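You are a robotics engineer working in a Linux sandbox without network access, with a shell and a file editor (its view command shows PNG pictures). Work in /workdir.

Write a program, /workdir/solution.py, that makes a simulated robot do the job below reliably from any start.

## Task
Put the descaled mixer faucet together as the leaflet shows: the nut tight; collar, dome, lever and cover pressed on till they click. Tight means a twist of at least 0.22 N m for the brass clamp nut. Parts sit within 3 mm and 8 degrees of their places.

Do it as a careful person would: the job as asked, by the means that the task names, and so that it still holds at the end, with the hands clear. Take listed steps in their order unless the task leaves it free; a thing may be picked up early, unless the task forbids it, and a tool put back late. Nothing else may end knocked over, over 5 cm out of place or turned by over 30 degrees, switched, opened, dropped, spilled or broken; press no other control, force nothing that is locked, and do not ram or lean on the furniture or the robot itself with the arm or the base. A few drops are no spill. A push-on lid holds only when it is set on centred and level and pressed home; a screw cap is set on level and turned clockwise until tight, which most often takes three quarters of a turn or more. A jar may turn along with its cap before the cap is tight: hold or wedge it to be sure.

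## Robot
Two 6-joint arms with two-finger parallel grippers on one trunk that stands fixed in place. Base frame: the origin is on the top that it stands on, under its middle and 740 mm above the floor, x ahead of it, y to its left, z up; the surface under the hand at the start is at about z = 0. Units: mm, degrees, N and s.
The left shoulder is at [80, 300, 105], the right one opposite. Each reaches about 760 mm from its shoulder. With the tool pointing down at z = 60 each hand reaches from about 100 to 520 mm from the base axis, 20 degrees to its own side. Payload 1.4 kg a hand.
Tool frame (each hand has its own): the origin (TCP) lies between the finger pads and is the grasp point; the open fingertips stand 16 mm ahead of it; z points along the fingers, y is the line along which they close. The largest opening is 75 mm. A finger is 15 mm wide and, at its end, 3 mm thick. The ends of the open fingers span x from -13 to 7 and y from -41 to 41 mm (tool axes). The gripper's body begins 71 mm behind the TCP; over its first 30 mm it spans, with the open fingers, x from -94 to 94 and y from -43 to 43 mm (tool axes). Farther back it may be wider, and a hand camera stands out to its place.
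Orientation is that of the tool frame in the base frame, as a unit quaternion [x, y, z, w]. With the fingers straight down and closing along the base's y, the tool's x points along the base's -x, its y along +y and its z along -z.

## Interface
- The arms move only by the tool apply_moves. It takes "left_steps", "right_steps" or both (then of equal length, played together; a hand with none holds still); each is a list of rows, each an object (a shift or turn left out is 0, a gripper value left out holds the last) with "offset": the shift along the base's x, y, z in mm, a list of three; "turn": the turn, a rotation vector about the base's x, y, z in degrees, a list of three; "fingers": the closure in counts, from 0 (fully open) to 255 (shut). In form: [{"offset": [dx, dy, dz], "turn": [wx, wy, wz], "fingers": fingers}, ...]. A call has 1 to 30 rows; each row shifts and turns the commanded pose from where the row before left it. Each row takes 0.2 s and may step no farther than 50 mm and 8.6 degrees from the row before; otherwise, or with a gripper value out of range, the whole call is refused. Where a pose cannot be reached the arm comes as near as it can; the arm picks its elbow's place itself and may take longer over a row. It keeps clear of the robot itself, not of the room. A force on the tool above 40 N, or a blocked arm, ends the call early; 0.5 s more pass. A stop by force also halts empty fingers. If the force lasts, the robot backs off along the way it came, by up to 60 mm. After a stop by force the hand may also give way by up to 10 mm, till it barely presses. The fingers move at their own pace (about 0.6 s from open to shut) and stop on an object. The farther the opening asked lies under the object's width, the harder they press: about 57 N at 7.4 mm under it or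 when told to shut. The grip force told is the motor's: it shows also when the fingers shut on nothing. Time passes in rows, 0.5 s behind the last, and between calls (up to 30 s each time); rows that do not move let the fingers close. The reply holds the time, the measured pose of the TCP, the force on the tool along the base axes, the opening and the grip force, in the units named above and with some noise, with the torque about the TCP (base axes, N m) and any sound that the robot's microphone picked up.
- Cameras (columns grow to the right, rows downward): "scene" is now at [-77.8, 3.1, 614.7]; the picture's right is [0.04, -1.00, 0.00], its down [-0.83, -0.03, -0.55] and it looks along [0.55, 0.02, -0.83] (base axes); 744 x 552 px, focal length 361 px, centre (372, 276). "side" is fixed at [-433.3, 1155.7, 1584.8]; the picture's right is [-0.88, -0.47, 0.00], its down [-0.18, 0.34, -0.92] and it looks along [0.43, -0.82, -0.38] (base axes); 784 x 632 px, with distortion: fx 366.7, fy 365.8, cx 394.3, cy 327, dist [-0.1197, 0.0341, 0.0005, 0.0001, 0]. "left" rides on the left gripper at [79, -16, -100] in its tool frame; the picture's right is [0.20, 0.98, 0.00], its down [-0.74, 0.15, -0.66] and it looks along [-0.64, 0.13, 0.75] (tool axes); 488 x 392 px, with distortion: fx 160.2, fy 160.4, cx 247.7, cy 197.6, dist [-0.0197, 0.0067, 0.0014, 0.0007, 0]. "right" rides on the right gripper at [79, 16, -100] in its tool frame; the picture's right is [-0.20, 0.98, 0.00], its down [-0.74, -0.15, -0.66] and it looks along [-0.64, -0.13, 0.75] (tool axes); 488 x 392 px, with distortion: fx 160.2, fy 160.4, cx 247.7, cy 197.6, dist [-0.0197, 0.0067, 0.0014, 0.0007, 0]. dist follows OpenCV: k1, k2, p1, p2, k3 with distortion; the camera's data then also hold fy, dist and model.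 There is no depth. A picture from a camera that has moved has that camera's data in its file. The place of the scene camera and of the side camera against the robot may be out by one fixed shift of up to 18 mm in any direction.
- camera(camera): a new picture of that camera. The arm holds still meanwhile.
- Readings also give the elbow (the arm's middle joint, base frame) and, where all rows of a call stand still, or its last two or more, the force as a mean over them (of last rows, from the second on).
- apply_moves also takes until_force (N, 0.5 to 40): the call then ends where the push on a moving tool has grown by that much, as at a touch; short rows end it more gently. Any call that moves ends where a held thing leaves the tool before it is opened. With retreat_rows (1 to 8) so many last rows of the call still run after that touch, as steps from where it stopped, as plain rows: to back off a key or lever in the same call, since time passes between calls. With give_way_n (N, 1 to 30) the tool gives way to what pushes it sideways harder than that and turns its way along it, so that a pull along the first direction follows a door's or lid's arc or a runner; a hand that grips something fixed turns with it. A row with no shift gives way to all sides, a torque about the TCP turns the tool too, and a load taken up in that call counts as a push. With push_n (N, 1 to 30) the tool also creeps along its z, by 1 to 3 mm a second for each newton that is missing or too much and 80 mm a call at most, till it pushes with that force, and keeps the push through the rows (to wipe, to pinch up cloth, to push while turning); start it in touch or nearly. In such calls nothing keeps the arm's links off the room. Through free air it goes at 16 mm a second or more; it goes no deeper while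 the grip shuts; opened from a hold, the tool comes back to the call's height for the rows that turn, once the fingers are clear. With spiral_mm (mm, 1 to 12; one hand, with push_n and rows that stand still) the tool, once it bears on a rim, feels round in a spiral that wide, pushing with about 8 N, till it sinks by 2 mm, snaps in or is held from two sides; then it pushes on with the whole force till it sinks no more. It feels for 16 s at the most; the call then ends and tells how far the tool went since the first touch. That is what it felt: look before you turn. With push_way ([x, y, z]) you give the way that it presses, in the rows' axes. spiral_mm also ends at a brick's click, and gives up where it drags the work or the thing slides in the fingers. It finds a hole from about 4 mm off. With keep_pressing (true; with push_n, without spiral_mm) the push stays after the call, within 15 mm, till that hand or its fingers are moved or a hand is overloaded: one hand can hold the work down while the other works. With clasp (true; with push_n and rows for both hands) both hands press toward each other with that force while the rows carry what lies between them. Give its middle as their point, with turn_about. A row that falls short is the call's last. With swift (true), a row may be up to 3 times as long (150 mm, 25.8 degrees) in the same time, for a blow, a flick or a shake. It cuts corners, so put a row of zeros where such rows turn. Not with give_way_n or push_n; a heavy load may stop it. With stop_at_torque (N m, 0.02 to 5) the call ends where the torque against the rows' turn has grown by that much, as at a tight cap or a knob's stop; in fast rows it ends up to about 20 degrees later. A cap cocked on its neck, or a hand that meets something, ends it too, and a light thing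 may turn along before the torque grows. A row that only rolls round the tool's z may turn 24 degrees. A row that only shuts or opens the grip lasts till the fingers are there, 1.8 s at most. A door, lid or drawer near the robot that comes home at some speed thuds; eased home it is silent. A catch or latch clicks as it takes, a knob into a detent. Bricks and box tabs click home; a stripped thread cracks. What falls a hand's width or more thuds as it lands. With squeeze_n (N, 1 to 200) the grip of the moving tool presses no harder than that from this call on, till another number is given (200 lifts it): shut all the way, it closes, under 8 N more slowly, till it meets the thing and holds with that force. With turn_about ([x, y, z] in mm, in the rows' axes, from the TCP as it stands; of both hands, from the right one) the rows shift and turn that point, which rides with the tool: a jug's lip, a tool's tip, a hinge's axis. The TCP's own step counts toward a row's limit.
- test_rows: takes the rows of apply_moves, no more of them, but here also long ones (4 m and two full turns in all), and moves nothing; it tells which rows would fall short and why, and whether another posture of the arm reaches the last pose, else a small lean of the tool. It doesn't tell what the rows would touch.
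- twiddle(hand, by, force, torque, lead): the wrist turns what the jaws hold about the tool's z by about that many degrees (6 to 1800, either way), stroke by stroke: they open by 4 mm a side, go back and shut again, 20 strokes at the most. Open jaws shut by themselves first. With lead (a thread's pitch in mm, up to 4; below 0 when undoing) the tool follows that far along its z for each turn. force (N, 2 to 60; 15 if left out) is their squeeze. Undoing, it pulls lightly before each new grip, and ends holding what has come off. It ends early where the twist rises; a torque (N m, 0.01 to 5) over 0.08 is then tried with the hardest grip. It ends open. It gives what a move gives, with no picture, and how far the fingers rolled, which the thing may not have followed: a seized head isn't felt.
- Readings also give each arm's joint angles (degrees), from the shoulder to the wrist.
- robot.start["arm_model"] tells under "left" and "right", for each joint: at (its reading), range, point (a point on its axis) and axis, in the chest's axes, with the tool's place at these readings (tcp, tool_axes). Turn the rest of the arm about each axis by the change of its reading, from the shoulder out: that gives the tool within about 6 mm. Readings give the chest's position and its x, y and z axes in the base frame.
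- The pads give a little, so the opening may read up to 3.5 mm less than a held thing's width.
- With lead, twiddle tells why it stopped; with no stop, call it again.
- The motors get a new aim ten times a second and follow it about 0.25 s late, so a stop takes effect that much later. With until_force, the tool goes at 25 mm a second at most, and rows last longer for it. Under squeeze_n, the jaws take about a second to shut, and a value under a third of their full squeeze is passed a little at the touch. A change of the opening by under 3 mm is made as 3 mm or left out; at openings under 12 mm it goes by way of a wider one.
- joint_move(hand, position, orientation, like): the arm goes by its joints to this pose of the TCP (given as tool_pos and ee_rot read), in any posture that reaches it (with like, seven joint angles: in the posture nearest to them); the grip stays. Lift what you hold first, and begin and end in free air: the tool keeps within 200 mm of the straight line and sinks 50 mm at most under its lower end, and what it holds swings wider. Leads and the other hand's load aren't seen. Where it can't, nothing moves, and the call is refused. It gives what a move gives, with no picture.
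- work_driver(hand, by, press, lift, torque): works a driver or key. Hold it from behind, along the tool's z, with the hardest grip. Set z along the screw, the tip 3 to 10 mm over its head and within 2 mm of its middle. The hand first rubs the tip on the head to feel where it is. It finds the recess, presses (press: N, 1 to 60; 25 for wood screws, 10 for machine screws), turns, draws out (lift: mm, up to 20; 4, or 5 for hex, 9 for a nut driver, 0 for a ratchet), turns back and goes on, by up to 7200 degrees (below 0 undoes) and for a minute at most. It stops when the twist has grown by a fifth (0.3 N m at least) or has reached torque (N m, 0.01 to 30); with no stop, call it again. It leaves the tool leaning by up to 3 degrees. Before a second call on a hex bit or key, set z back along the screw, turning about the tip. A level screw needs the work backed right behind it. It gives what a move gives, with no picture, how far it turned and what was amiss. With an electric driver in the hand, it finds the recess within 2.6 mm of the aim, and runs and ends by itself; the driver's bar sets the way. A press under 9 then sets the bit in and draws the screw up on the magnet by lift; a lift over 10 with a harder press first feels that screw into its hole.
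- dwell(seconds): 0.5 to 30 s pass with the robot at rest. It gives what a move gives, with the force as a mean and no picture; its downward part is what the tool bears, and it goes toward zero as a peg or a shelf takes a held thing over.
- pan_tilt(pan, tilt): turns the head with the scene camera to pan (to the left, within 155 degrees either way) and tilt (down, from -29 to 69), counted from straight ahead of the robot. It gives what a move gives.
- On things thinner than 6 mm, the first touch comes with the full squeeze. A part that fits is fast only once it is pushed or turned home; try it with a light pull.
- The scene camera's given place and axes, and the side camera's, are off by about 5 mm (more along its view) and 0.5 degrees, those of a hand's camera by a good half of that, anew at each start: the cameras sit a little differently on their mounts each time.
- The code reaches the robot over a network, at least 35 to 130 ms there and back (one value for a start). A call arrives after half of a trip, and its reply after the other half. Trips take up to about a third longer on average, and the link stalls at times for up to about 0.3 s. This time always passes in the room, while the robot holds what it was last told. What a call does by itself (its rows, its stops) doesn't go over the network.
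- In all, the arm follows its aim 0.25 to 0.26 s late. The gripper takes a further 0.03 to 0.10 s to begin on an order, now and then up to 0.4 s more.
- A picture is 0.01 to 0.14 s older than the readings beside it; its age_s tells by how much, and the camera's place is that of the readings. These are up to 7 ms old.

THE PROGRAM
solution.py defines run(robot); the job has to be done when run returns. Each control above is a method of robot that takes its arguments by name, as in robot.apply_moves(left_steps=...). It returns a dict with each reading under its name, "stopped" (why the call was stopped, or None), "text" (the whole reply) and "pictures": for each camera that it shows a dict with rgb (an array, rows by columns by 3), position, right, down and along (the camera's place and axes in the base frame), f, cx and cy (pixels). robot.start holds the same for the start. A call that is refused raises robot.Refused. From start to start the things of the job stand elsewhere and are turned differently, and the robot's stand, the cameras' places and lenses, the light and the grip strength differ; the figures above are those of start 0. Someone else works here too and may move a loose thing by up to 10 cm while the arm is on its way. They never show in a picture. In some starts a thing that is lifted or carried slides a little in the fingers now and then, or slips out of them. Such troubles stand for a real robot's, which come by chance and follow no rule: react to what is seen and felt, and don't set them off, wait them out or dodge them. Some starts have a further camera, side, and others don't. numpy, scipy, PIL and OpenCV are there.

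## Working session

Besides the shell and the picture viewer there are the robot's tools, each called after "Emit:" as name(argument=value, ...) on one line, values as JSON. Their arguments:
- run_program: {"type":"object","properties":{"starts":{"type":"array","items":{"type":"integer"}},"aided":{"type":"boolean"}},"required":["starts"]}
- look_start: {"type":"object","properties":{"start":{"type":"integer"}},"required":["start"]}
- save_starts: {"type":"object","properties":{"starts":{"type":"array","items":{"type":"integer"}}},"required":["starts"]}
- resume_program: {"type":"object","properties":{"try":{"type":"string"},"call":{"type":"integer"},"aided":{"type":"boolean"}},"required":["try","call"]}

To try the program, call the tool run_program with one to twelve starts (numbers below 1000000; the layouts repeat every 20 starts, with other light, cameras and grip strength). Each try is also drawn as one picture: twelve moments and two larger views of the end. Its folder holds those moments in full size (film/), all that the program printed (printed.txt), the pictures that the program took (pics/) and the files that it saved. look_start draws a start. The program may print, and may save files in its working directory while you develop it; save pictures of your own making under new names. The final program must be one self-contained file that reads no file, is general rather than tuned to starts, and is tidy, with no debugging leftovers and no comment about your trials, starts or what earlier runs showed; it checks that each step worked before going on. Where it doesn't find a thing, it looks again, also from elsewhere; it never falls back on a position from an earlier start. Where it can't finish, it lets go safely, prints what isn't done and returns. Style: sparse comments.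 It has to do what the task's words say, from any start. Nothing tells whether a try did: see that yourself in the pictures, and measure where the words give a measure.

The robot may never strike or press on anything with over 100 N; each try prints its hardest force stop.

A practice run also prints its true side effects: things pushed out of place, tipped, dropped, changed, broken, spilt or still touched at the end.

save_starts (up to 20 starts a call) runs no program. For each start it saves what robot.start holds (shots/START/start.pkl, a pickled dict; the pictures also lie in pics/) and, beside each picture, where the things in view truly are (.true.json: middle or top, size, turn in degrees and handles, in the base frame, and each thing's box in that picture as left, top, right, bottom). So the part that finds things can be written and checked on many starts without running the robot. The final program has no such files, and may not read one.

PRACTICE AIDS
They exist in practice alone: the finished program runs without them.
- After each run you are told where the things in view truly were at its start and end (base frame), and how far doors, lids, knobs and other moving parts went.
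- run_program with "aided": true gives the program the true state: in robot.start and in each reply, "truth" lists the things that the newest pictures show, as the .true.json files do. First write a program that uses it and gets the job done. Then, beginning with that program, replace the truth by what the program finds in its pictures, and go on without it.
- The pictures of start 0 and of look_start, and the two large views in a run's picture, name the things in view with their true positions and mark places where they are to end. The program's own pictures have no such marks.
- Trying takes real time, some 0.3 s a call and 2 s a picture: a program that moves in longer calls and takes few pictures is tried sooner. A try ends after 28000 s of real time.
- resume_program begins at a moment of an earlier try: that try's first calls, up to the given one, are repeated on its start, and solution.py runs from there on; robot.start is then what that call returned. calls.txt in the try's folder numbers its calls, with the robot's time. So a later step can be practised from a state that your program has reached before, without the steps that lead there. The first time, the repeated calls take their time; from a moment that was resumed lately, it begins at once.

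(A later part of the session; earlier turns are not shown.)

Emit:
run_program(starts=[304,307,308,309,310,311,313,314], aided=true)

```text
start 304: the program ran to its end; ended at 233 s after 126 calls; force stops 1, the hardest at 41 N; side effects: mixer cartridge is still touched; picture: runs/035_start304/film.png
truly, at the start (base frame, mm): faucet body middle [357.0, -53.0, 80.0], turned -82.0 degrees; white glide ring middle [447.0, -252.0, 15.0], turned -90.0 degrees; black seal ring middle [448.0, -392.0, 15.0], turned -90.0 degrees; swivel spout middle [370.0, 295.0, 39.0], turned -90.0 degrees; black seal ring middle [362.0, -252.0, 15.0], turned -90.0 degrees; white glide ring middle [363.0, -392.0, 15.0], turned -90.0 degrees; blue mixer cartridge middle [270.0, -329.0, 41.0], turned 0.0 degrees; chrome collar middle [275.0, -253.0, 10.0], turned -90.0 degrees; brass clamp nut middle [275.0, -403.0, 18.0], turned -90.0 degrees; chrome dome middle [451.0, 160.0, 21.0], turned -90.0 degrees; mixer lever middle [308.0, 205.0, 20.0], turned -90.0 degrees; grey screw cover middle [278.0, 142.0, 10.0], turned -90.0 degrees; yellow tray middle [362.0, -322.0, 6.0], turned -90.0 degrees; orange tray middle [363.0, 230.0, 17.0], turned -90.0 degrees; faucet leaflet middle [618.0, 268.0, 133.0], turned -92.0 degrees; address label middle [340.0, 500.0, -225.0], turned -90.0 degrees
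truly, at the end (base frame, mm): faucet body middle [357.0, -53.0, 80.0], turned -82.0 degrees; white glide ring middle [448.0, -252.0, 15.0], turned -90.0 degrees; black seal ring middle [449.0, -392.0, 15.0], turned -90.0 degrees; swivel spout middle [370.0, 295.0, 39.0], turned -90.0 degrees; black seal ring middle [364.0, -252.0, 15.0], turned -89.0 degrees; white glide ring middle [364.0, -392.0, 15.0], turned -90.0 degrees; blue mixer cartridge middle [318.0, -291.0, 21.0], turned -32.0 degrees; chrome collar middle [276.0, -252.0, 10.0], turned -90.0 degrees; brass clamp nut middle [276.0, -403.0, 18.0], turned -90.0 degrees; chrome dome middle [451.0, 160.0, 21.0], turned -90.0 degrees; mixer lever middle [308.0, 205.0, 20.0], turned -90.0 degrees; grey screw cover middle [278.0, 142.0, 10.0], turned -90.0 degrees; yellow tray middle [363.0, -322.0, 6.0], turned -90.0 degrees; orange tray middle [363.0, 230.0, 17.0], turned -90.0 degrees; faucet leaflet middle [618.0, 268.0, 133.0], turned -92.0 degrees
^
  File "solution.py", line 833, in follow
    raise Setback(f"the {self.side} hand met something")
<run_path>.Setback: the right hand met something

start 307: the program ran to its end; ended at 320 s after 193 calls; force stops 0; side effects: mixer button is still touched; picture: runs/035_start307/film.png
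truly, at the start (base frame, mm): faucet body middle [286.0, -44.0, 80.0], turned -104.0 degrees; white glide ring middle [416.0, -244.0, 15.0], turned -85.0 degrees; black seal ring middle [427.0, -384.0, 15.0], turned -85.0 degrees; swivel spout middle [321.0, 298.0, 39.0], turned -91.0 degrees; black seal ring middle [331.0, -251.0, 15.0], turned -85.0 degrees; white glide ring middle [343.0, -391.0, 15.0], turned -85.0 degrees; blue mixer cartridge middle [246.0, -335.0, 41.0], turned 5.0 degrees; chrome collar middle [245.0, -258.0, 10.0], turned -85.0 degrees; brass clamp nut middle [256.0, -408.0, 18.0], turned -85.0 degrees; chrome dome middle [400.0, 162.0, 21.0], turned -91.0 degrees; mixer lever middle [258.0, 209.0, 20.0], turned -91.0 degrees; grey screw cover middle [227.0, 146.0, 10.0], turned -91.0 degrees; yellow tray middle [337.0, -321.0, 6.0], turned -85.0 degrees; orange tray middle [313.0, 233.0, 17.0], turned -91.0 degrees; faucet leaflet middle [563.0, 240.0, 133.0], turned -90.0 degrees; address label middle [290.0, 500.0, -225.0], turned -90.0 degrees
truly, at the end (base frame, mm): faucet body middle [286.0, -44.0, 80.0], turned -104.0 degrees; white glide ring middle [416.0, -244.0, 15.0], turned -85.0 degrees; black seal ring middle [427.0, -384.0, 15.0], turned -85.0 degrees; swivel spout middle [322.0, 297.0, 39.0], turned -90.0 degrees; black seal ring middle [331.0, -251.0, 15.0], turned -85.0 degrees; white glide ring middle [343.0, -391.0, 15.0], turned -85.0 degrees; blue mixer cartridge middle [284.0, -293.0, 21.0], turned 121.0 degrees; chrome collar middle [245.0, -258.0, 10.0], turned -85.0 degrees; brass clamp nut middle [256.0, -408.0, 18.0], turned -85.0 degrees; chrome dome middle [402.0, 161.0, 21.0], turned -90.0 degrees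; mixer lever middle [259.0, 207.0, 20.0], turned -90.0 degrees; grey screw cover middle [288.0, 22.0, 119.0], turned -136.0 degrees; yellow tray middle [337.0, -321.0, 6.0], turned -85.0 degrees; orange tray middle [314.0, 232.0, 17.0], turned -90.0 degrees; faucet leaflet middle [563.0, 240.0, 133.0], turned -90.0 degrees

start 308: the program ran to its end; ended at 53 s after 48 calls; force stops 0; side effects: none; picture: runs/035_start308/film.png
truly, at the start (base frame, mm): faucet body middle [307.0, 65.0, 80.0], turned -69.0 degrees; white glide ring middle [391.0, -149.0, 15.0], turned -82.0 degrees; black seal ring middle [410.0, -288.0, 15.0], turned -82.0 degrees; swivel spout middle [320.0, 395.0, 39.0], turned -90.0 degrees; black seal ring middle [307.0, -161.0, 15.0], turned -82.0 degrees; white glide ring middle [326.0, -299.0, 15.0], turned -82.0 degrees; blue mixer cartridge middle [226.0, -249.0, 41.0], turned 8.0 degrees; chrome collar middle [220.0, -173.0, 10.0], turned -82.0 degrees; brass clamp nut middle [240.0, -321.0, 18.0], turned -82.0 degrees; chrome dome middle [401.0, 260.0, 21.0], turned -90.0 degrees; mixer lever middle [258.0, 305.0, 20.0], turned -90.0 degrees; orange tray middle [313.0, 330.0, 17.0], turned -90.0 degrees; yellow tray middle [316.0, -230.0, 6.0], turned -82.0 degrees; faucet leaflet middle [568.0, 336.0, 133.0], turned -91.0 degrees
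truly, at the end (base frame, mm): faucet body middle [307.0, 65.0, 80.0], turned -69.0 degrees; white glide ring middle [391.0, -149.0, 15.0], turned -82.0 degrees; black seal ring middle [410.0, -288.0, 15.0], turned -82.0 degrees; swivel spout middle [320.0, 395.0, 39.0], turned -90.0 degrees; black seal ring middle [307.0, -161.0, 15.0], turned -82.0 degrees; white glide ring middle [326.0, -299.0, 15.0], turned -82.0 degrees; blue mixer cartridge middle [226.0, -249.0, 41.0], turned 8.0 degrees; chrome collar middle [220.0, -173.0, 10.0], turned -82.0 degrees; brass clamp nut middle [240.0, -321.0, 18.0], turned -82.0 degrees; chrome dome middle [401.0, 260.0, 21.0], turned -90.0 degrees; mixer lever middle [258.0, 305.0, 20.0], turned -90.0 degrees; grey screw cover middle [228.0, 242.0, 10.0], turned -90.0 degrees; yellow tray middle [316.0, -230.0, 6.0], turned -82.0 degrees; orange tray middle [313.0, 330.0, 17.0], turned -90.0 degrees; faucet leaflet middle [568.0, 336.0, 133.0], turned -91.0 degrees
ile "solution.py", line 1344, in take
    raise Setback(f"the {part.name} is not where it was")
<run_path>.Setback: the cartridge is not where it was

start 309: the program ran to its end; ended at 264 s after 201 calls; force stops 0; side effects: mixer nut is still touched; picture: runs/035_start309/film.png
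truly, at the start (base frame, mm): faucet body middle [350.0, 3.0, 80.0], turned -114.0 degrees; white glide ring middle [462.0, -222.0, 15.0], turned -98.0 degrees; black seal ring middle [443.0, -361.0, 15.0], turned -98.0 degrees; swivel spout middle [370.0, 345.0, 39.0], turned -90.0 degrees; black seal ring middle [378.0, -210.0, 15.0], turned -98.0 degrees; white glide ring middle [359.0, -349.0, 15.0], turned -98.0 degrees; blue mixer cartridge middle [277.0, -273.0, 41.0], turned -8.0 degrees; chrome collar middle [292.0, -198.0, 10.0], turned -98.0 degrees; brass clamp nut middle [270.0, -347.0, 18.0], turned -98.0 degrees; chrome dome middle [451.0, 210.0, 21.0], turned -90.0 degrees; mixer lever middle [308.0, 255.0, 20.0], turned -90.0 degrees; grey screw cover middle [278.0, 192.0, 10.0], turned -90.0 degrees; orange tray middle [363.0, 280.0, 17.0], turned -90.0 degrees; yellow tray middle [369.0, -280.0, 6.0], turned -98.0 degrees; faucet leaflet middle [627.0, 306.0, 133.0], turned -89.0 degrees; address label middle [340.0, 550.0, -225.0], turned -90.0 degrees
truly, at the end (base frame, mm): faucet body middle [350.0, 3.0, 80.0], turned -114.0 degrees; white glide ring middle [463.0, -222.0, 15.0], turned -98.0 degrees; black seal ring middle [444.0, -361.0, 15.0], turned -98.0 degrees; swivel spout middle [370.0, 345.0, 39.0], turned -90.0 degrees; black seal ring middle [379.0, -210.0, 15.0], turned -98.0 degrees; white glide ring middle [360.0, -349.0, 15.0], turned -98.0 degrees; blue mixer cartridge middle [273.0, -267.0, 41.0], turned -168.0 degrees; chrome collar middle [293.0, -199.0, 10.0], turned -98.0 degrees; brass clamp nut middle [289.0, -42.0, 125.0], turned -52.0 degrees; chrome dome middle [451.0, 210.0, 21.0], turned -90.0 degrees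; mixer lever middle [308.0, 255.0, 20.0], turned -90.0 degrees; grey screw cover middle [278.0, 192.0, 10.0], turned -90.0 degrees; orange tray middle [363.0, 280.0, 17.0], turned -90.0 degrees; yellow tray middle [369.0, -280.0, 6.0], turned -98.0 degrees; faucet leaflet middle [627.0, 306.0, 133.0], turned -89.0 degrees

start 310: the program ran to its end; ended at 349 s after 268 calls; force stops 0; side effects: none; picture: runs/035_start310/film.png
truly, at the start (base frame, mm): faucet body middle [376.0, -4.0, 80.0], turned -85.0 degrees; white glide ring middle [482.0, -216.0, 15.0], turned -94.0 degrees; black seal ring middle [472.0, -356.0, 15.0], turned -94.0 degrees; swivel spout middle [370.0, 345.0, 39.0], turned -90.0 degrees; black seal ring middle [397.0, -210.0, 15.0], turned -94.0 degrees; white glide ring middle [387.0, -350.0, 15.0], turned -94.0 degrees; blue mixer cartridge middle [300.0, -280.0, 41.0], turned -4.0 degrees; chrome collar middle [310.0, -204.0, 10.0], turned -94.0 degrees; brass clamp nut middle [299.0, -354.0, 18.0], turned -94.0 degrees; chrome dome middle [451.0, 210.0, 21.0], turned -90.0 degrees; mixer lever middle [308.0, 255.0, 20.0], turned -90.0 degrees; grey screw cover middle [278.0, 192.0, 10.0], turned -90.0 degrees; yellow tray middle [392.0, -280.0, 6.0], turned -94.0 degrees; orange tray middle [363.0, 280.0, 17.0], turned -90.0 degrees; faucet leaflet middle [618.0, 279.0, 133.0], turned -92.0 degrees
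truly, at the end (base frame, mm): faucet body middle [411.0, 47.0, 80.0], turned -86.0 degrees; white glide ring middle [482.0, -216.0, 15.0], turned -94.0 degrees; black seal ring middle [472.0, -356.0, 15.0], turned -94.0 degrees; swivel spout middle [370.0, 345.0, 39.0], turned -90.0 degrees; black seal ring middle [397.0, -210.0, 15.0], turned -94.0 degrees; white glide ring middle [387.0, -350.0, 15.0], turned -94.0 degrees; blue mixer cartridge middle [296.0, -275.0, 41.0], turned -124.0 degrees; chrome collar middle [310.0, -204.0, 10.0], turned -94.0 degrees; brass clamp nut middle [299.0, -354.0, 18.0], turned -94.0 degrees; chrome dome middle [422.0, 118.0, 70.0], turned -137.0 degrees; mixer lever middle [308.0, 255.0, 20.0], turned -90.0 degrees; grey screw cover middle [278.0, 192.0, 10.0], turned -90.0 degrees; orange tray middle [363.0, 280.0, 17.0], turned -90.0 degrees; yellow tray middle [392.0, -280.0, 6.0], turned -94.0 degrees; faucet leaflet middle [618.0, 279.0, 133.0], turned -92.0 degrees

start 311: the program ran to its end; ended at 498 s after 228 calls; force stops 0; side effects: mixer button is still touched; picture: runs/035_start311/film.png
truly, at the start (base frame, mm): faucet body middle [347.0, -35.0, 80.0], turned -72.0 degrees; white glide ring middle [437.0, -245.0, 15.0], turned -83.0 degrees; black seal ring middle [455.0, -384.0, 15.0], turned -83.0 degrees; swivel spout middle [370.0, 295.0, 39.0], turned -90.0 degrees; black seal ring middle [353.0, -255.0, 15.0], turned -83.0 degrees; white glide ring middle [371.0, -394.0, 15.0], turned -83.0 degrees; blue mixer cartridge middle [271.0, -343.0, 41.0], turned 7.0 degrees; chrome collar middle [267.0, -267.0, 10.0], turned -83.0 degrees; brass clamp nut middle [285.0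, -415.0, 18.0], turned -83.0 degrees; chrome dome middle [451.0, 160.0, 21.0], turned -90.0 degrees; mixer lever middle [308.0, 205.0, 20.0], turned -90.0 degrees; orange tray middle [363.0, 230.0, 17.0], turned -90.0 degrees; yellow tray middle [362.0, -325.0, 6.0], turned -83.0 degrees; faucet leaflet middle [616.0, 217.0, 133.0], turned -88.0 degrees; label feeder middle [366.0, 500.0, -262.0], turned -90.0 degrees
truly, at the end (base frame, mm): faucet body middle [348.0, -36.0, 80.0], turned -72.0 degrees; white glide ring middle [437.0, -245.0, 15.0], turned -83.0 degrees; black seal ring middle [455.0, -384.0, 15.0], turned -83.0 degrees; swivel spout middle [370.0, 295.0, 39.0], turned -90.0 degrees; black seal ring middle [353.0, -255.0, 15.0], turned -83.0 degrees; white glide ring middle [371.0, -394.0, 15.0], turned -83.0 degrees; blue mixer cartridge middle [267.0, -297.0, 33.0], turned -153.0 degrees; chrome collar middle [267.0, -267.0, 10.0], turned -83.0 degrees; brass clamp nut middle [285.0, -415.0, 18.0], turned -83.0 degrees; chrome dome middle [451.0, 160.0, 21.0], turned -90.0 degrees; mixer lever middle [308.0, 205.0, 20.0], turned -90.0 degrees; grey screw cover middle [347.0, 27.0, 109.0], turned -161.0 degrees; orange tray middle [363.0, 230.0, 17.0], turned -90.0 degrees; yellow tray middle [362.0, -325.0, 6.0], turned -83.0 degrees; faucet leaflet middle [616.0, 217.0, 133.0], turned -88.0 degrees

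start 313: the program ran to its end; ended at 509 s after 282 calls; force stops 0; side effects: mixer nut is still touched; picture: runs/035_start313/film.png
truly, at the start (base frame, mm): faucet body middle [377.0, 14.0, 80.0], turned -111.0 degrees; white glide ring middle [447.0, -208.0, 15.0], turned -89.0 degrees; black seal ring middle [449.0, -348.0, 15.0], turned -89.0 degrees; swivel spout middle [370.0, 345.0, 39.0], turned -90.0 degrees; black seal ring middle [362.0, -210.0, 15.0], turned -89.0 degrees; white glide ring middle [364.0, -350.0, 15.0], turned -89.0 degrees; blue mixer cartridge middle [271.0, -287.0, 41.0], turned 1.0 degrees; chrome collar middle [275.0, -211.0, 10.0], turned -89.0 degrees; brass clamp nut middle [276.0, -361.0, 18.0], turned -89.0 degrees; chrome dome middle [451.0, 210.0, 21.0], turned -90.0 degrees; mixer lever middle [308.0, 255.0, 20.0], turned -90.0 degrees; grey screw cover middle [278.0, 192.0, 10.0], turned -90.0 degrees; orange tray middle [363.0, 280.0, 17.0], turned -90.0 degrees; yellow tray middle [363.0, -280.0, 6.0], turned -89.0 degrees; faucet leaflet middle [610.0, 306.0, 133.0], turned -90.0 degrees; address label middle [340.0, 550.0, -225.0], turned -90.0 degrees
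truly, at the end (base frame, mm): faucet body middle [377.0, 14.0, 80.0], turned -111.0 degrees; white glide ring middle [447.0, -208.0, 15.0], turned -89.0 degrees; black seal ring middle [450.0, -348.0, 15.0], turned -89.0 degrees; swivel spout middle [370.0, 345.0, 39.0], turned -90.0 degrees; black seal ring middle [363.0, -212.0, 15.0], turned -89.0 degrees; white glide ring middle [365.0, -350.0, 15.0], turned -89.0 degrees; blue mixer cartridge middle [313.0, -315.0, 21.0], turned 49.0 degrees; chrome collar middle [275.0, -210.0, 10.0], turned -89.0 degrees; brass clamp nut middle [319.0, -43.0, 125.0], turned -12.0 degrees; chrome dome middle [451.0, 210.0, 21.0], turned -90.0 degrees; mixer lever middle [308.0, 255.0, 20.0], turned -90.0 degrees; grey screw cover middle [278.0, 192.0, 10.0], turned -90.0 degrees; orange tray middle [363.0, 280.0, 17.0], turned -90.0 degrees; yellow tray middle [364.0, -280.0, 6.0], turned -89.0 degrees; faucet leaflet middle [610.0, 306.0, 133.0], turned -90.0 degrees

start 314: the program ran to its end; ended at 60 s after 56 calls; force stops 0; side effects: none; picture: runs/035_start314/film.png
truly, at the start (base frame, mm): faucet body middle [348.0, -3.0, 80.0], turned -107.0 degrees; white glide ring middle [456.0, -221.0, 15.0], turned -98.0 degrees; black seal ring middle [437.0, -360.0, 15.0], turned -98.0 degrees; swivel spout middle [374.0, 343.0, 39.0], turned -90.0 degrees; black seal ring middle [372.0, -209.0, 15.0], turned -98.0 degrees; white glide ring middle [352.0, -348.0, 15.0], turned -98.0 degrees; blue mixer cartridge middle [270.0, -272.0, 41.0], turned -8.0 degrees; chrome collar middle [286.0, -197.0, 10.0], turned -98.0 degrees; brass clamp nut middle [264.0, -346.0, 18.0], turned -98.0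 degrees; chrome dome middle [454.0, 208.0, 21.0], turned -90.0 degrees; mixer lever middle [311.0, 253.0, 20.0], turned -90.0 degrees; grey screw cover middle [281.0, 190.0, 10.0], turned -90.0 degrees; orange tray middle [366.0, 278.0, 17.0], turned -90.0 degrees; yellow tray middle [362.0, -279.0, 6.0], turned -98.0 degrees; faucet leaflet middle [618.0, 277.0, 133.0], turned -91.0 degrees
truly, at the end (base frame, mm): faucet body middle [348.0, -3.0, 80.0], turned -107.0 degrees; white glide ring middle [456.0, -221.0, 15.0], turned -98.0 degrees; black seal ring middle [437.0, -360.0, 15.0], turned -98.0 degrees; swivel spout middle [374.0, 343.0, 39.0], turned -90.0 degrees; black seal ring middle [372.0, -209.0, 15.0], turned -98.0 degrees; white glide ring middle [352.0, -348.0, 15.0], turned -98.0 degrees; blue mixer cartridge middle [270.0, -272.0, 41.0], turned -8.0 degrees; chrome collar middle [286.0, -197.0, 10.0], turned -98.0 degrees; brass clamp nut middle [264.0, -346.0, 18.0], turned -98.0 degrees; chrome dome middle [454.0, 208.0, 21.0], turned -90.0 degrees; mixer lever middle [311.0, 253.0, 20.0], turned -90.0 degrees; grey screw cover middle [281.0, 190.0, 10.0], turned -90.0 degrees; yellow tray middle [362.0, -279.0, 6.0], turned -98.0 degrees; orange tray middle [366.0, 278.0, 17.0], turned -90.0 degrees; faucet leaflet middle [618.0, 277.0, 133.0], turned -91.0 degrees
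ile "solution.py", line 1344, in take
    raise Setback(f"the {part.name} is not where it was")
<run_path>.Setback: the cartridge is not where it was
```

```bash
cd /workdir; for s in 304 307 309 310 311 313; do echo == $s; grep -E "INJECT|confirm|move over|SETBACK|REGAINED|GAVE|gripped|plan" runs/035_start$s/log.txt | sed -E 's/ \| .*#/ #/; s/ (arm|post|room|heading)=\S+//g; s/([0-9])\.[0-9]* /\1 /g; s/([0-9])\.[0-9]*\]/\1]/g; s/ +/ /g' | tail -n +3 | cut -c1-120; done
```

```text
== 304
[55] INJECT topple cart at [ 264 -329 31] t47 y-82.6
[67] confirm cart at [ 302 -282 4] t0 y62 TRUE [ 303 -286 -3] t90 y-116 #14 met=0.61
[71] SETBACK no grasp suits the cartridge
[82] confirm cart at [ 303 -282 4 ] t0 y62 TRUE [ 303 -286 -3] t90 y-116 #16 met=0.66
[84] SETBACK no grasp suits the cartridge
[95] confirm cart at [ 303 -282 4 ] t0 y62 TRUE [ 303 -286 -3] t90 y-116 #18 met=0.67
[97] SETBACK no grasp suits the cartridge
[108] confirm cart at [ 303 -282 4 ] t0 y62 TRUE [ 303 -286 -3] t90 y-116 #20 met=0.67
[110] SETBACK no grasp suits the cartridge
GAVE UP cartridge
[114] plan coll at [ 271 -258 4 ] t0 y180 lean=26.0
== 307
[76] gripped cart at [ 230 -339 4 ] t0 y102 opening=23.8
[81] INJECT topple cart at [ 227 -335 27] t47 y109.4
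[93] confirm cart at [ 281 -298 4 ] t0 y30 TRUE [ 283 -294 -5] t90 y31 #14 met=0.73
[95] SETBACK no grasp suits the cartridge
[106] confirm cart at [ 279 -296 4 ] t0 y30 TRUE [ 283 -294 -5] t90 y31 #16 met=0.71
[108] SETBACK no grasp suits the cartridge
[119] confirm cart at [ 279 -297 4 ] t0 y31 TRUE [ 283 -294 -5] t90 y31 #18 met=0.69
[121] SETBACK no grasp suits the cartridge
[132] confirm cart at [ 279 -297 3] t0 y30 TRUE [ 283 -294 -5] t90 y31 #20 met=0.7
[134] SETBACK no grasp suits the cartridge
GAVE UP cartridge
[140] plan cove at [226 140 4 ] t0 y-180 lean=34.0
[153] gripped cove at [230 134 4 ] t0 y-180 opening=20.5
[166] INJECT slab cove at [271 13 52] t0 y135.0
[177] confirm cove at [279 16 52] t0 y135 TRUE [284 25 53] t0 y133 #25 met=0.57
[178] plan cove at [279 16 52] t0 y135 lean=34.0
[191] gripped cove at [279 15 52] t0 y135 opening=20.5
REGAINED cover 0
== 309
[88] gripped cart at [ 276 -269 4 ] t0 y116 opening=23.8
[93] INJECT topple cart at [ 275 -266 29] t47 y122.6
[105] confirm cart at [ 274 -271 4 ] t0 y101 TRUE [ 273 -270 4] t0 y103 #20 met=0.6
[106] plan cart at [ 274 -271 4 ] t0 y101 lean=34.0
[115] gripped cart at [ 274 -271 3] t0 y102 opening=24.0
REGAINED cartridge 0
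[121] INJECT topple cart at [ 273 -267 31] t46 y107.8
[133] confirm cart at [ 275 -269 4 ] t0 y101 TRUE [ 274 -268 4] t0 y102 #25 met=0.62
[134] plan cart at [ 275 -269 4 ] t0 y101 lean=34.0
[143] gripped cart at [ 275 -269 3] t0 y101 opening=24.0
REGAINED cartridge 0
[153] plan nut at [ 271 -347 4 ] t0 y-180 lean=26.0
[166] gripped nut at [ 270 -347 3] t0 y-180 opening=47.5
[178] INJECT slab nut at [290 -42 52] t0 y-134.1
[189] confirm nut at [291 -41 52] t0 y-134 TRUE [290 -41 53] t0 y-142 #33 met=0.73
[190] plan nut at [291 -41 52] t0 y-134 lean=26.0
[199] gripped nut at [292 -41 52] t0 y-134 opening=48.0
REGAINED nut 0
== 310
[84] gripped cart at [ 291 -279 4 ] t0 y143 opening=23.8
[89] INJECT topple cart at [ 289 -277 31] t47 y151.5
[101] confirm cart at [ 291 -277 4 ] t0 y149 TRUE [ 297 -274 4] t0 y148 #19 met=0.63
[102] plan cart at [ 291 -277 4 ] t0 y149 lean=38.0
[113] gripped cart at [ 291 -277 4 ] t0 y149 opening=23.5
REGAINED cartridge 0
[118] INJECT topple cart at [ 291 -279 30] t47 y160.3
[130] confirm cart at [ 292 -279 4 ] t0 y147 TRUE [ 298 -276 4] t0 y146 #24 met=0.63
[131] plan cart at [ 292 -279 4 ] t0 y147 lean=38.0
[140] gripped cart at [ 292 -279 4 ] t0 y147 opening=23.8
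REGAINED cartridge 0
[150] plan dome at [445 207 4 ] t0 y180 lean=30.0
[163] gripped dome at [443 207 4] t0 y180 opening=54.8
[177] INJECT slab dome at [409 115 52] t0 y133.9
[188] confirm dome at [447 -8 58] t12 y133 TRUE [422 118 53] t0 y133 #32 met=0
[192] confirm dome at [447 -8 58] t12 y133 TRUE [422 118 53] t0 y133 #33 met=0
[204] SETBACK not near
[215] confirm dome at [451 97 57] t11 y133 TRUE [422 118 53] t0 y133 #38 met=0
[219] confirm dome at [451 97 57] t11 y133 TRUE [422 118 53] t0 y133 #39 met=0
[238] confirm dome on [ 5 -38 52] t0 y-50 TRUE [-16 -70 53] t0 y-51 #43 met=0
[238] SETBACK not near
[253] confirm dome at [460 175 4 ] t0 y133 TRUE [422 118 53] t0 y133 #46 met=0
[257] confirm dome at [460 175 4 ] t0 y133 TRUE [422 118 53] t0 y133 #47 met=0
[265] SETBACK not near
GAVE UP dome
== 311
[70] gripped cart at [ 251 -345 3] t0 y140 opening=23.9
[76] INJECT topple cart at [ 249 -343 31] t47 y149.9
[92] SETBACK not near
[107] SETBACK not near
[122] SETBACK not near
[137] SETBACK not near
GAVE UP cartridge
[141] plan cove at [267 136 4 ] t0 y-180 lean=34.0
[154] gripped cove at [270 131 4 ] t0 y180 opening=20.5
[166] INJECT slab cove at [324 24 52] t0 y112.2
[177] confirm cove at [329 26 52] t0 y112 TRUE [345 34 53] t0 y110 #29 met=0.74
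[178] plan cove at [329 26 52] t0 y112 lean=34.0
[184] SETBACK the cover is not where it was
[188] plan cove at [322 30 56 ] t20 y113 lean=34.0
[201] gripped cove at [329 33 58] t16 y112 opening=0.0
[201] SETBACK the grip missed the cover
[212] confirm cove at [329 27 52] t0 y112 TRUE [345 33 53] t0 y109 #35 met=0.77
[213] plan cove at [329 27 52] t0 y112 lean=34.0
[226] gripped cove at [330 25 52] t0 y112 opening=20.8
REGAINED cover 2
== 313
[76] gripped cart at [ 262 -284 4 ] t0 y116 opening=24.0
[81] INJECT topple cart at [ 265 -281 30] t46 y121.3
[93] confirm cart at [ 317 -244 4 ] t0 y35 TRUE [ 319 -252 4] t90 y35 #17 met=0.78
[98] move over cart at [ 317 -244 4 ] t0 y35 lean=-15 swing=22 to=[ 258 -284 ]
[110] gripped cart at [ 318 -245 3] t0 y34 opening=24.0
[126] confirm cart at [ 274 -289 4 ] t0 y-119 TRUE [ 293 -281 -5] t90 y-119 #21 met=0.63
[128] move over cart at [ 274 -289 4 ] t0 y-119 lean=36 swing=58 to=[ 273 -292]
[139] gripped cart at [ 273 -291 4 ] t0 y-119 opening=24.0
[156] confirm cart at [ 260 -279 4 ] t0 y14 TRUE [ 272 -281 4] t0 y18 #25 met=0.58
[157] plan cart at [ 260 -279 4 ] t0 y14 lean=38.0
[169] gripped cart at [ 260 -281 4] t0 y17 opening=24.0
REGAINED cartridge 0
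[174] INJECT topple cart at [ 260 -282 31] t47 y23.1
[186] confirm cart at [ 304 -325 4 ] t0 y-57 TRUE [ 308 -316 -5] t90 y-55 #30 met=0.61
[188] SETBACK no grasp suits the cartridge
[199] confirm cart at [ 304 -324 3] t0 y-56 TRUE [ 308 -316 -5] t90 y-55 #32 met=0.62
[201] SETBACK no grasp suits the cartridge
[212] confirm cart at [ 310 -320 3] t22 y-57 TRUE [ 308 -316 -5] t90 y-55 #34 met=0.68
[214] SETBACK no grasp suits the cartridge
[225] confirm cart at [ 304 -324 3] t0 y-57 TRUE [ 308 -316 -5] t90 y-55 #36 met=0.6
[227] SETBACK no grasp suits the cartridge
GAVE UP cartridge
[231] plan nut at [ 262 -358 4] t0 y180 lean=30.0
[244] gripped nut at [ 263 -358 3] t0 y180 opening=48.0
[257] INJECT slab nut at [308 -38 52] t0 y-102.5
[268] confirm nut at [309 -47 52] t5 y-102 TRUE [317 -43 53] t0 y-102 #41 met=0.58
[269] plan nut at [309 -47 52] t5 y-102 lean=26.0
[280] gripped nut at [309 -44 54] t3 y-102 opening=48.0
REGAINED nut 0
```

```bash
cd /workdir; ls; wc -l src/*.py; ls runs | tail -12; cat final.sh build.sh
```

```text
__pycache__
build.sh
dev
final.sh
old
pics
runs
shots
solution.py
src
start0
   93 src/a_geometry.py
  152 src/b_shapes.py
  127 src/c_parts.py
  254 src/d_seeing.py
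  263 src/e_arm.py
  277 src/f_scene.py
  647 src/g_job.py
 1813 total
re_012_start12
re_012_start5
re_017_start0
re_023_start0
re_024_start0
re_026_start108
re_028_start212
re_028_start217
re_028_start220
re_028_start222
re_031_start259
re_x
#!/bin/bash
cd /workdir; python - <<'PY'
import glob,re
parts=[''.join(l for l in open(f) if not re.match(r'\s*(note|checkpoint)\(',l)).strip('\n') for f in sorted(glob.glob('src/[a-y]_*.py'))]
open('solution.py','w').write('\n\n\n'.join(parts)+'\n')
PY
python -m py_compile solution.py; python dev/unused.py solution.py; wc solution.py
#!/bin/bash
cd /workdir; cat src/[a-y]_*.py dev/z_dev.py dev/${1:-main1}.py > solution.py; python -m py_compile solution.py
```

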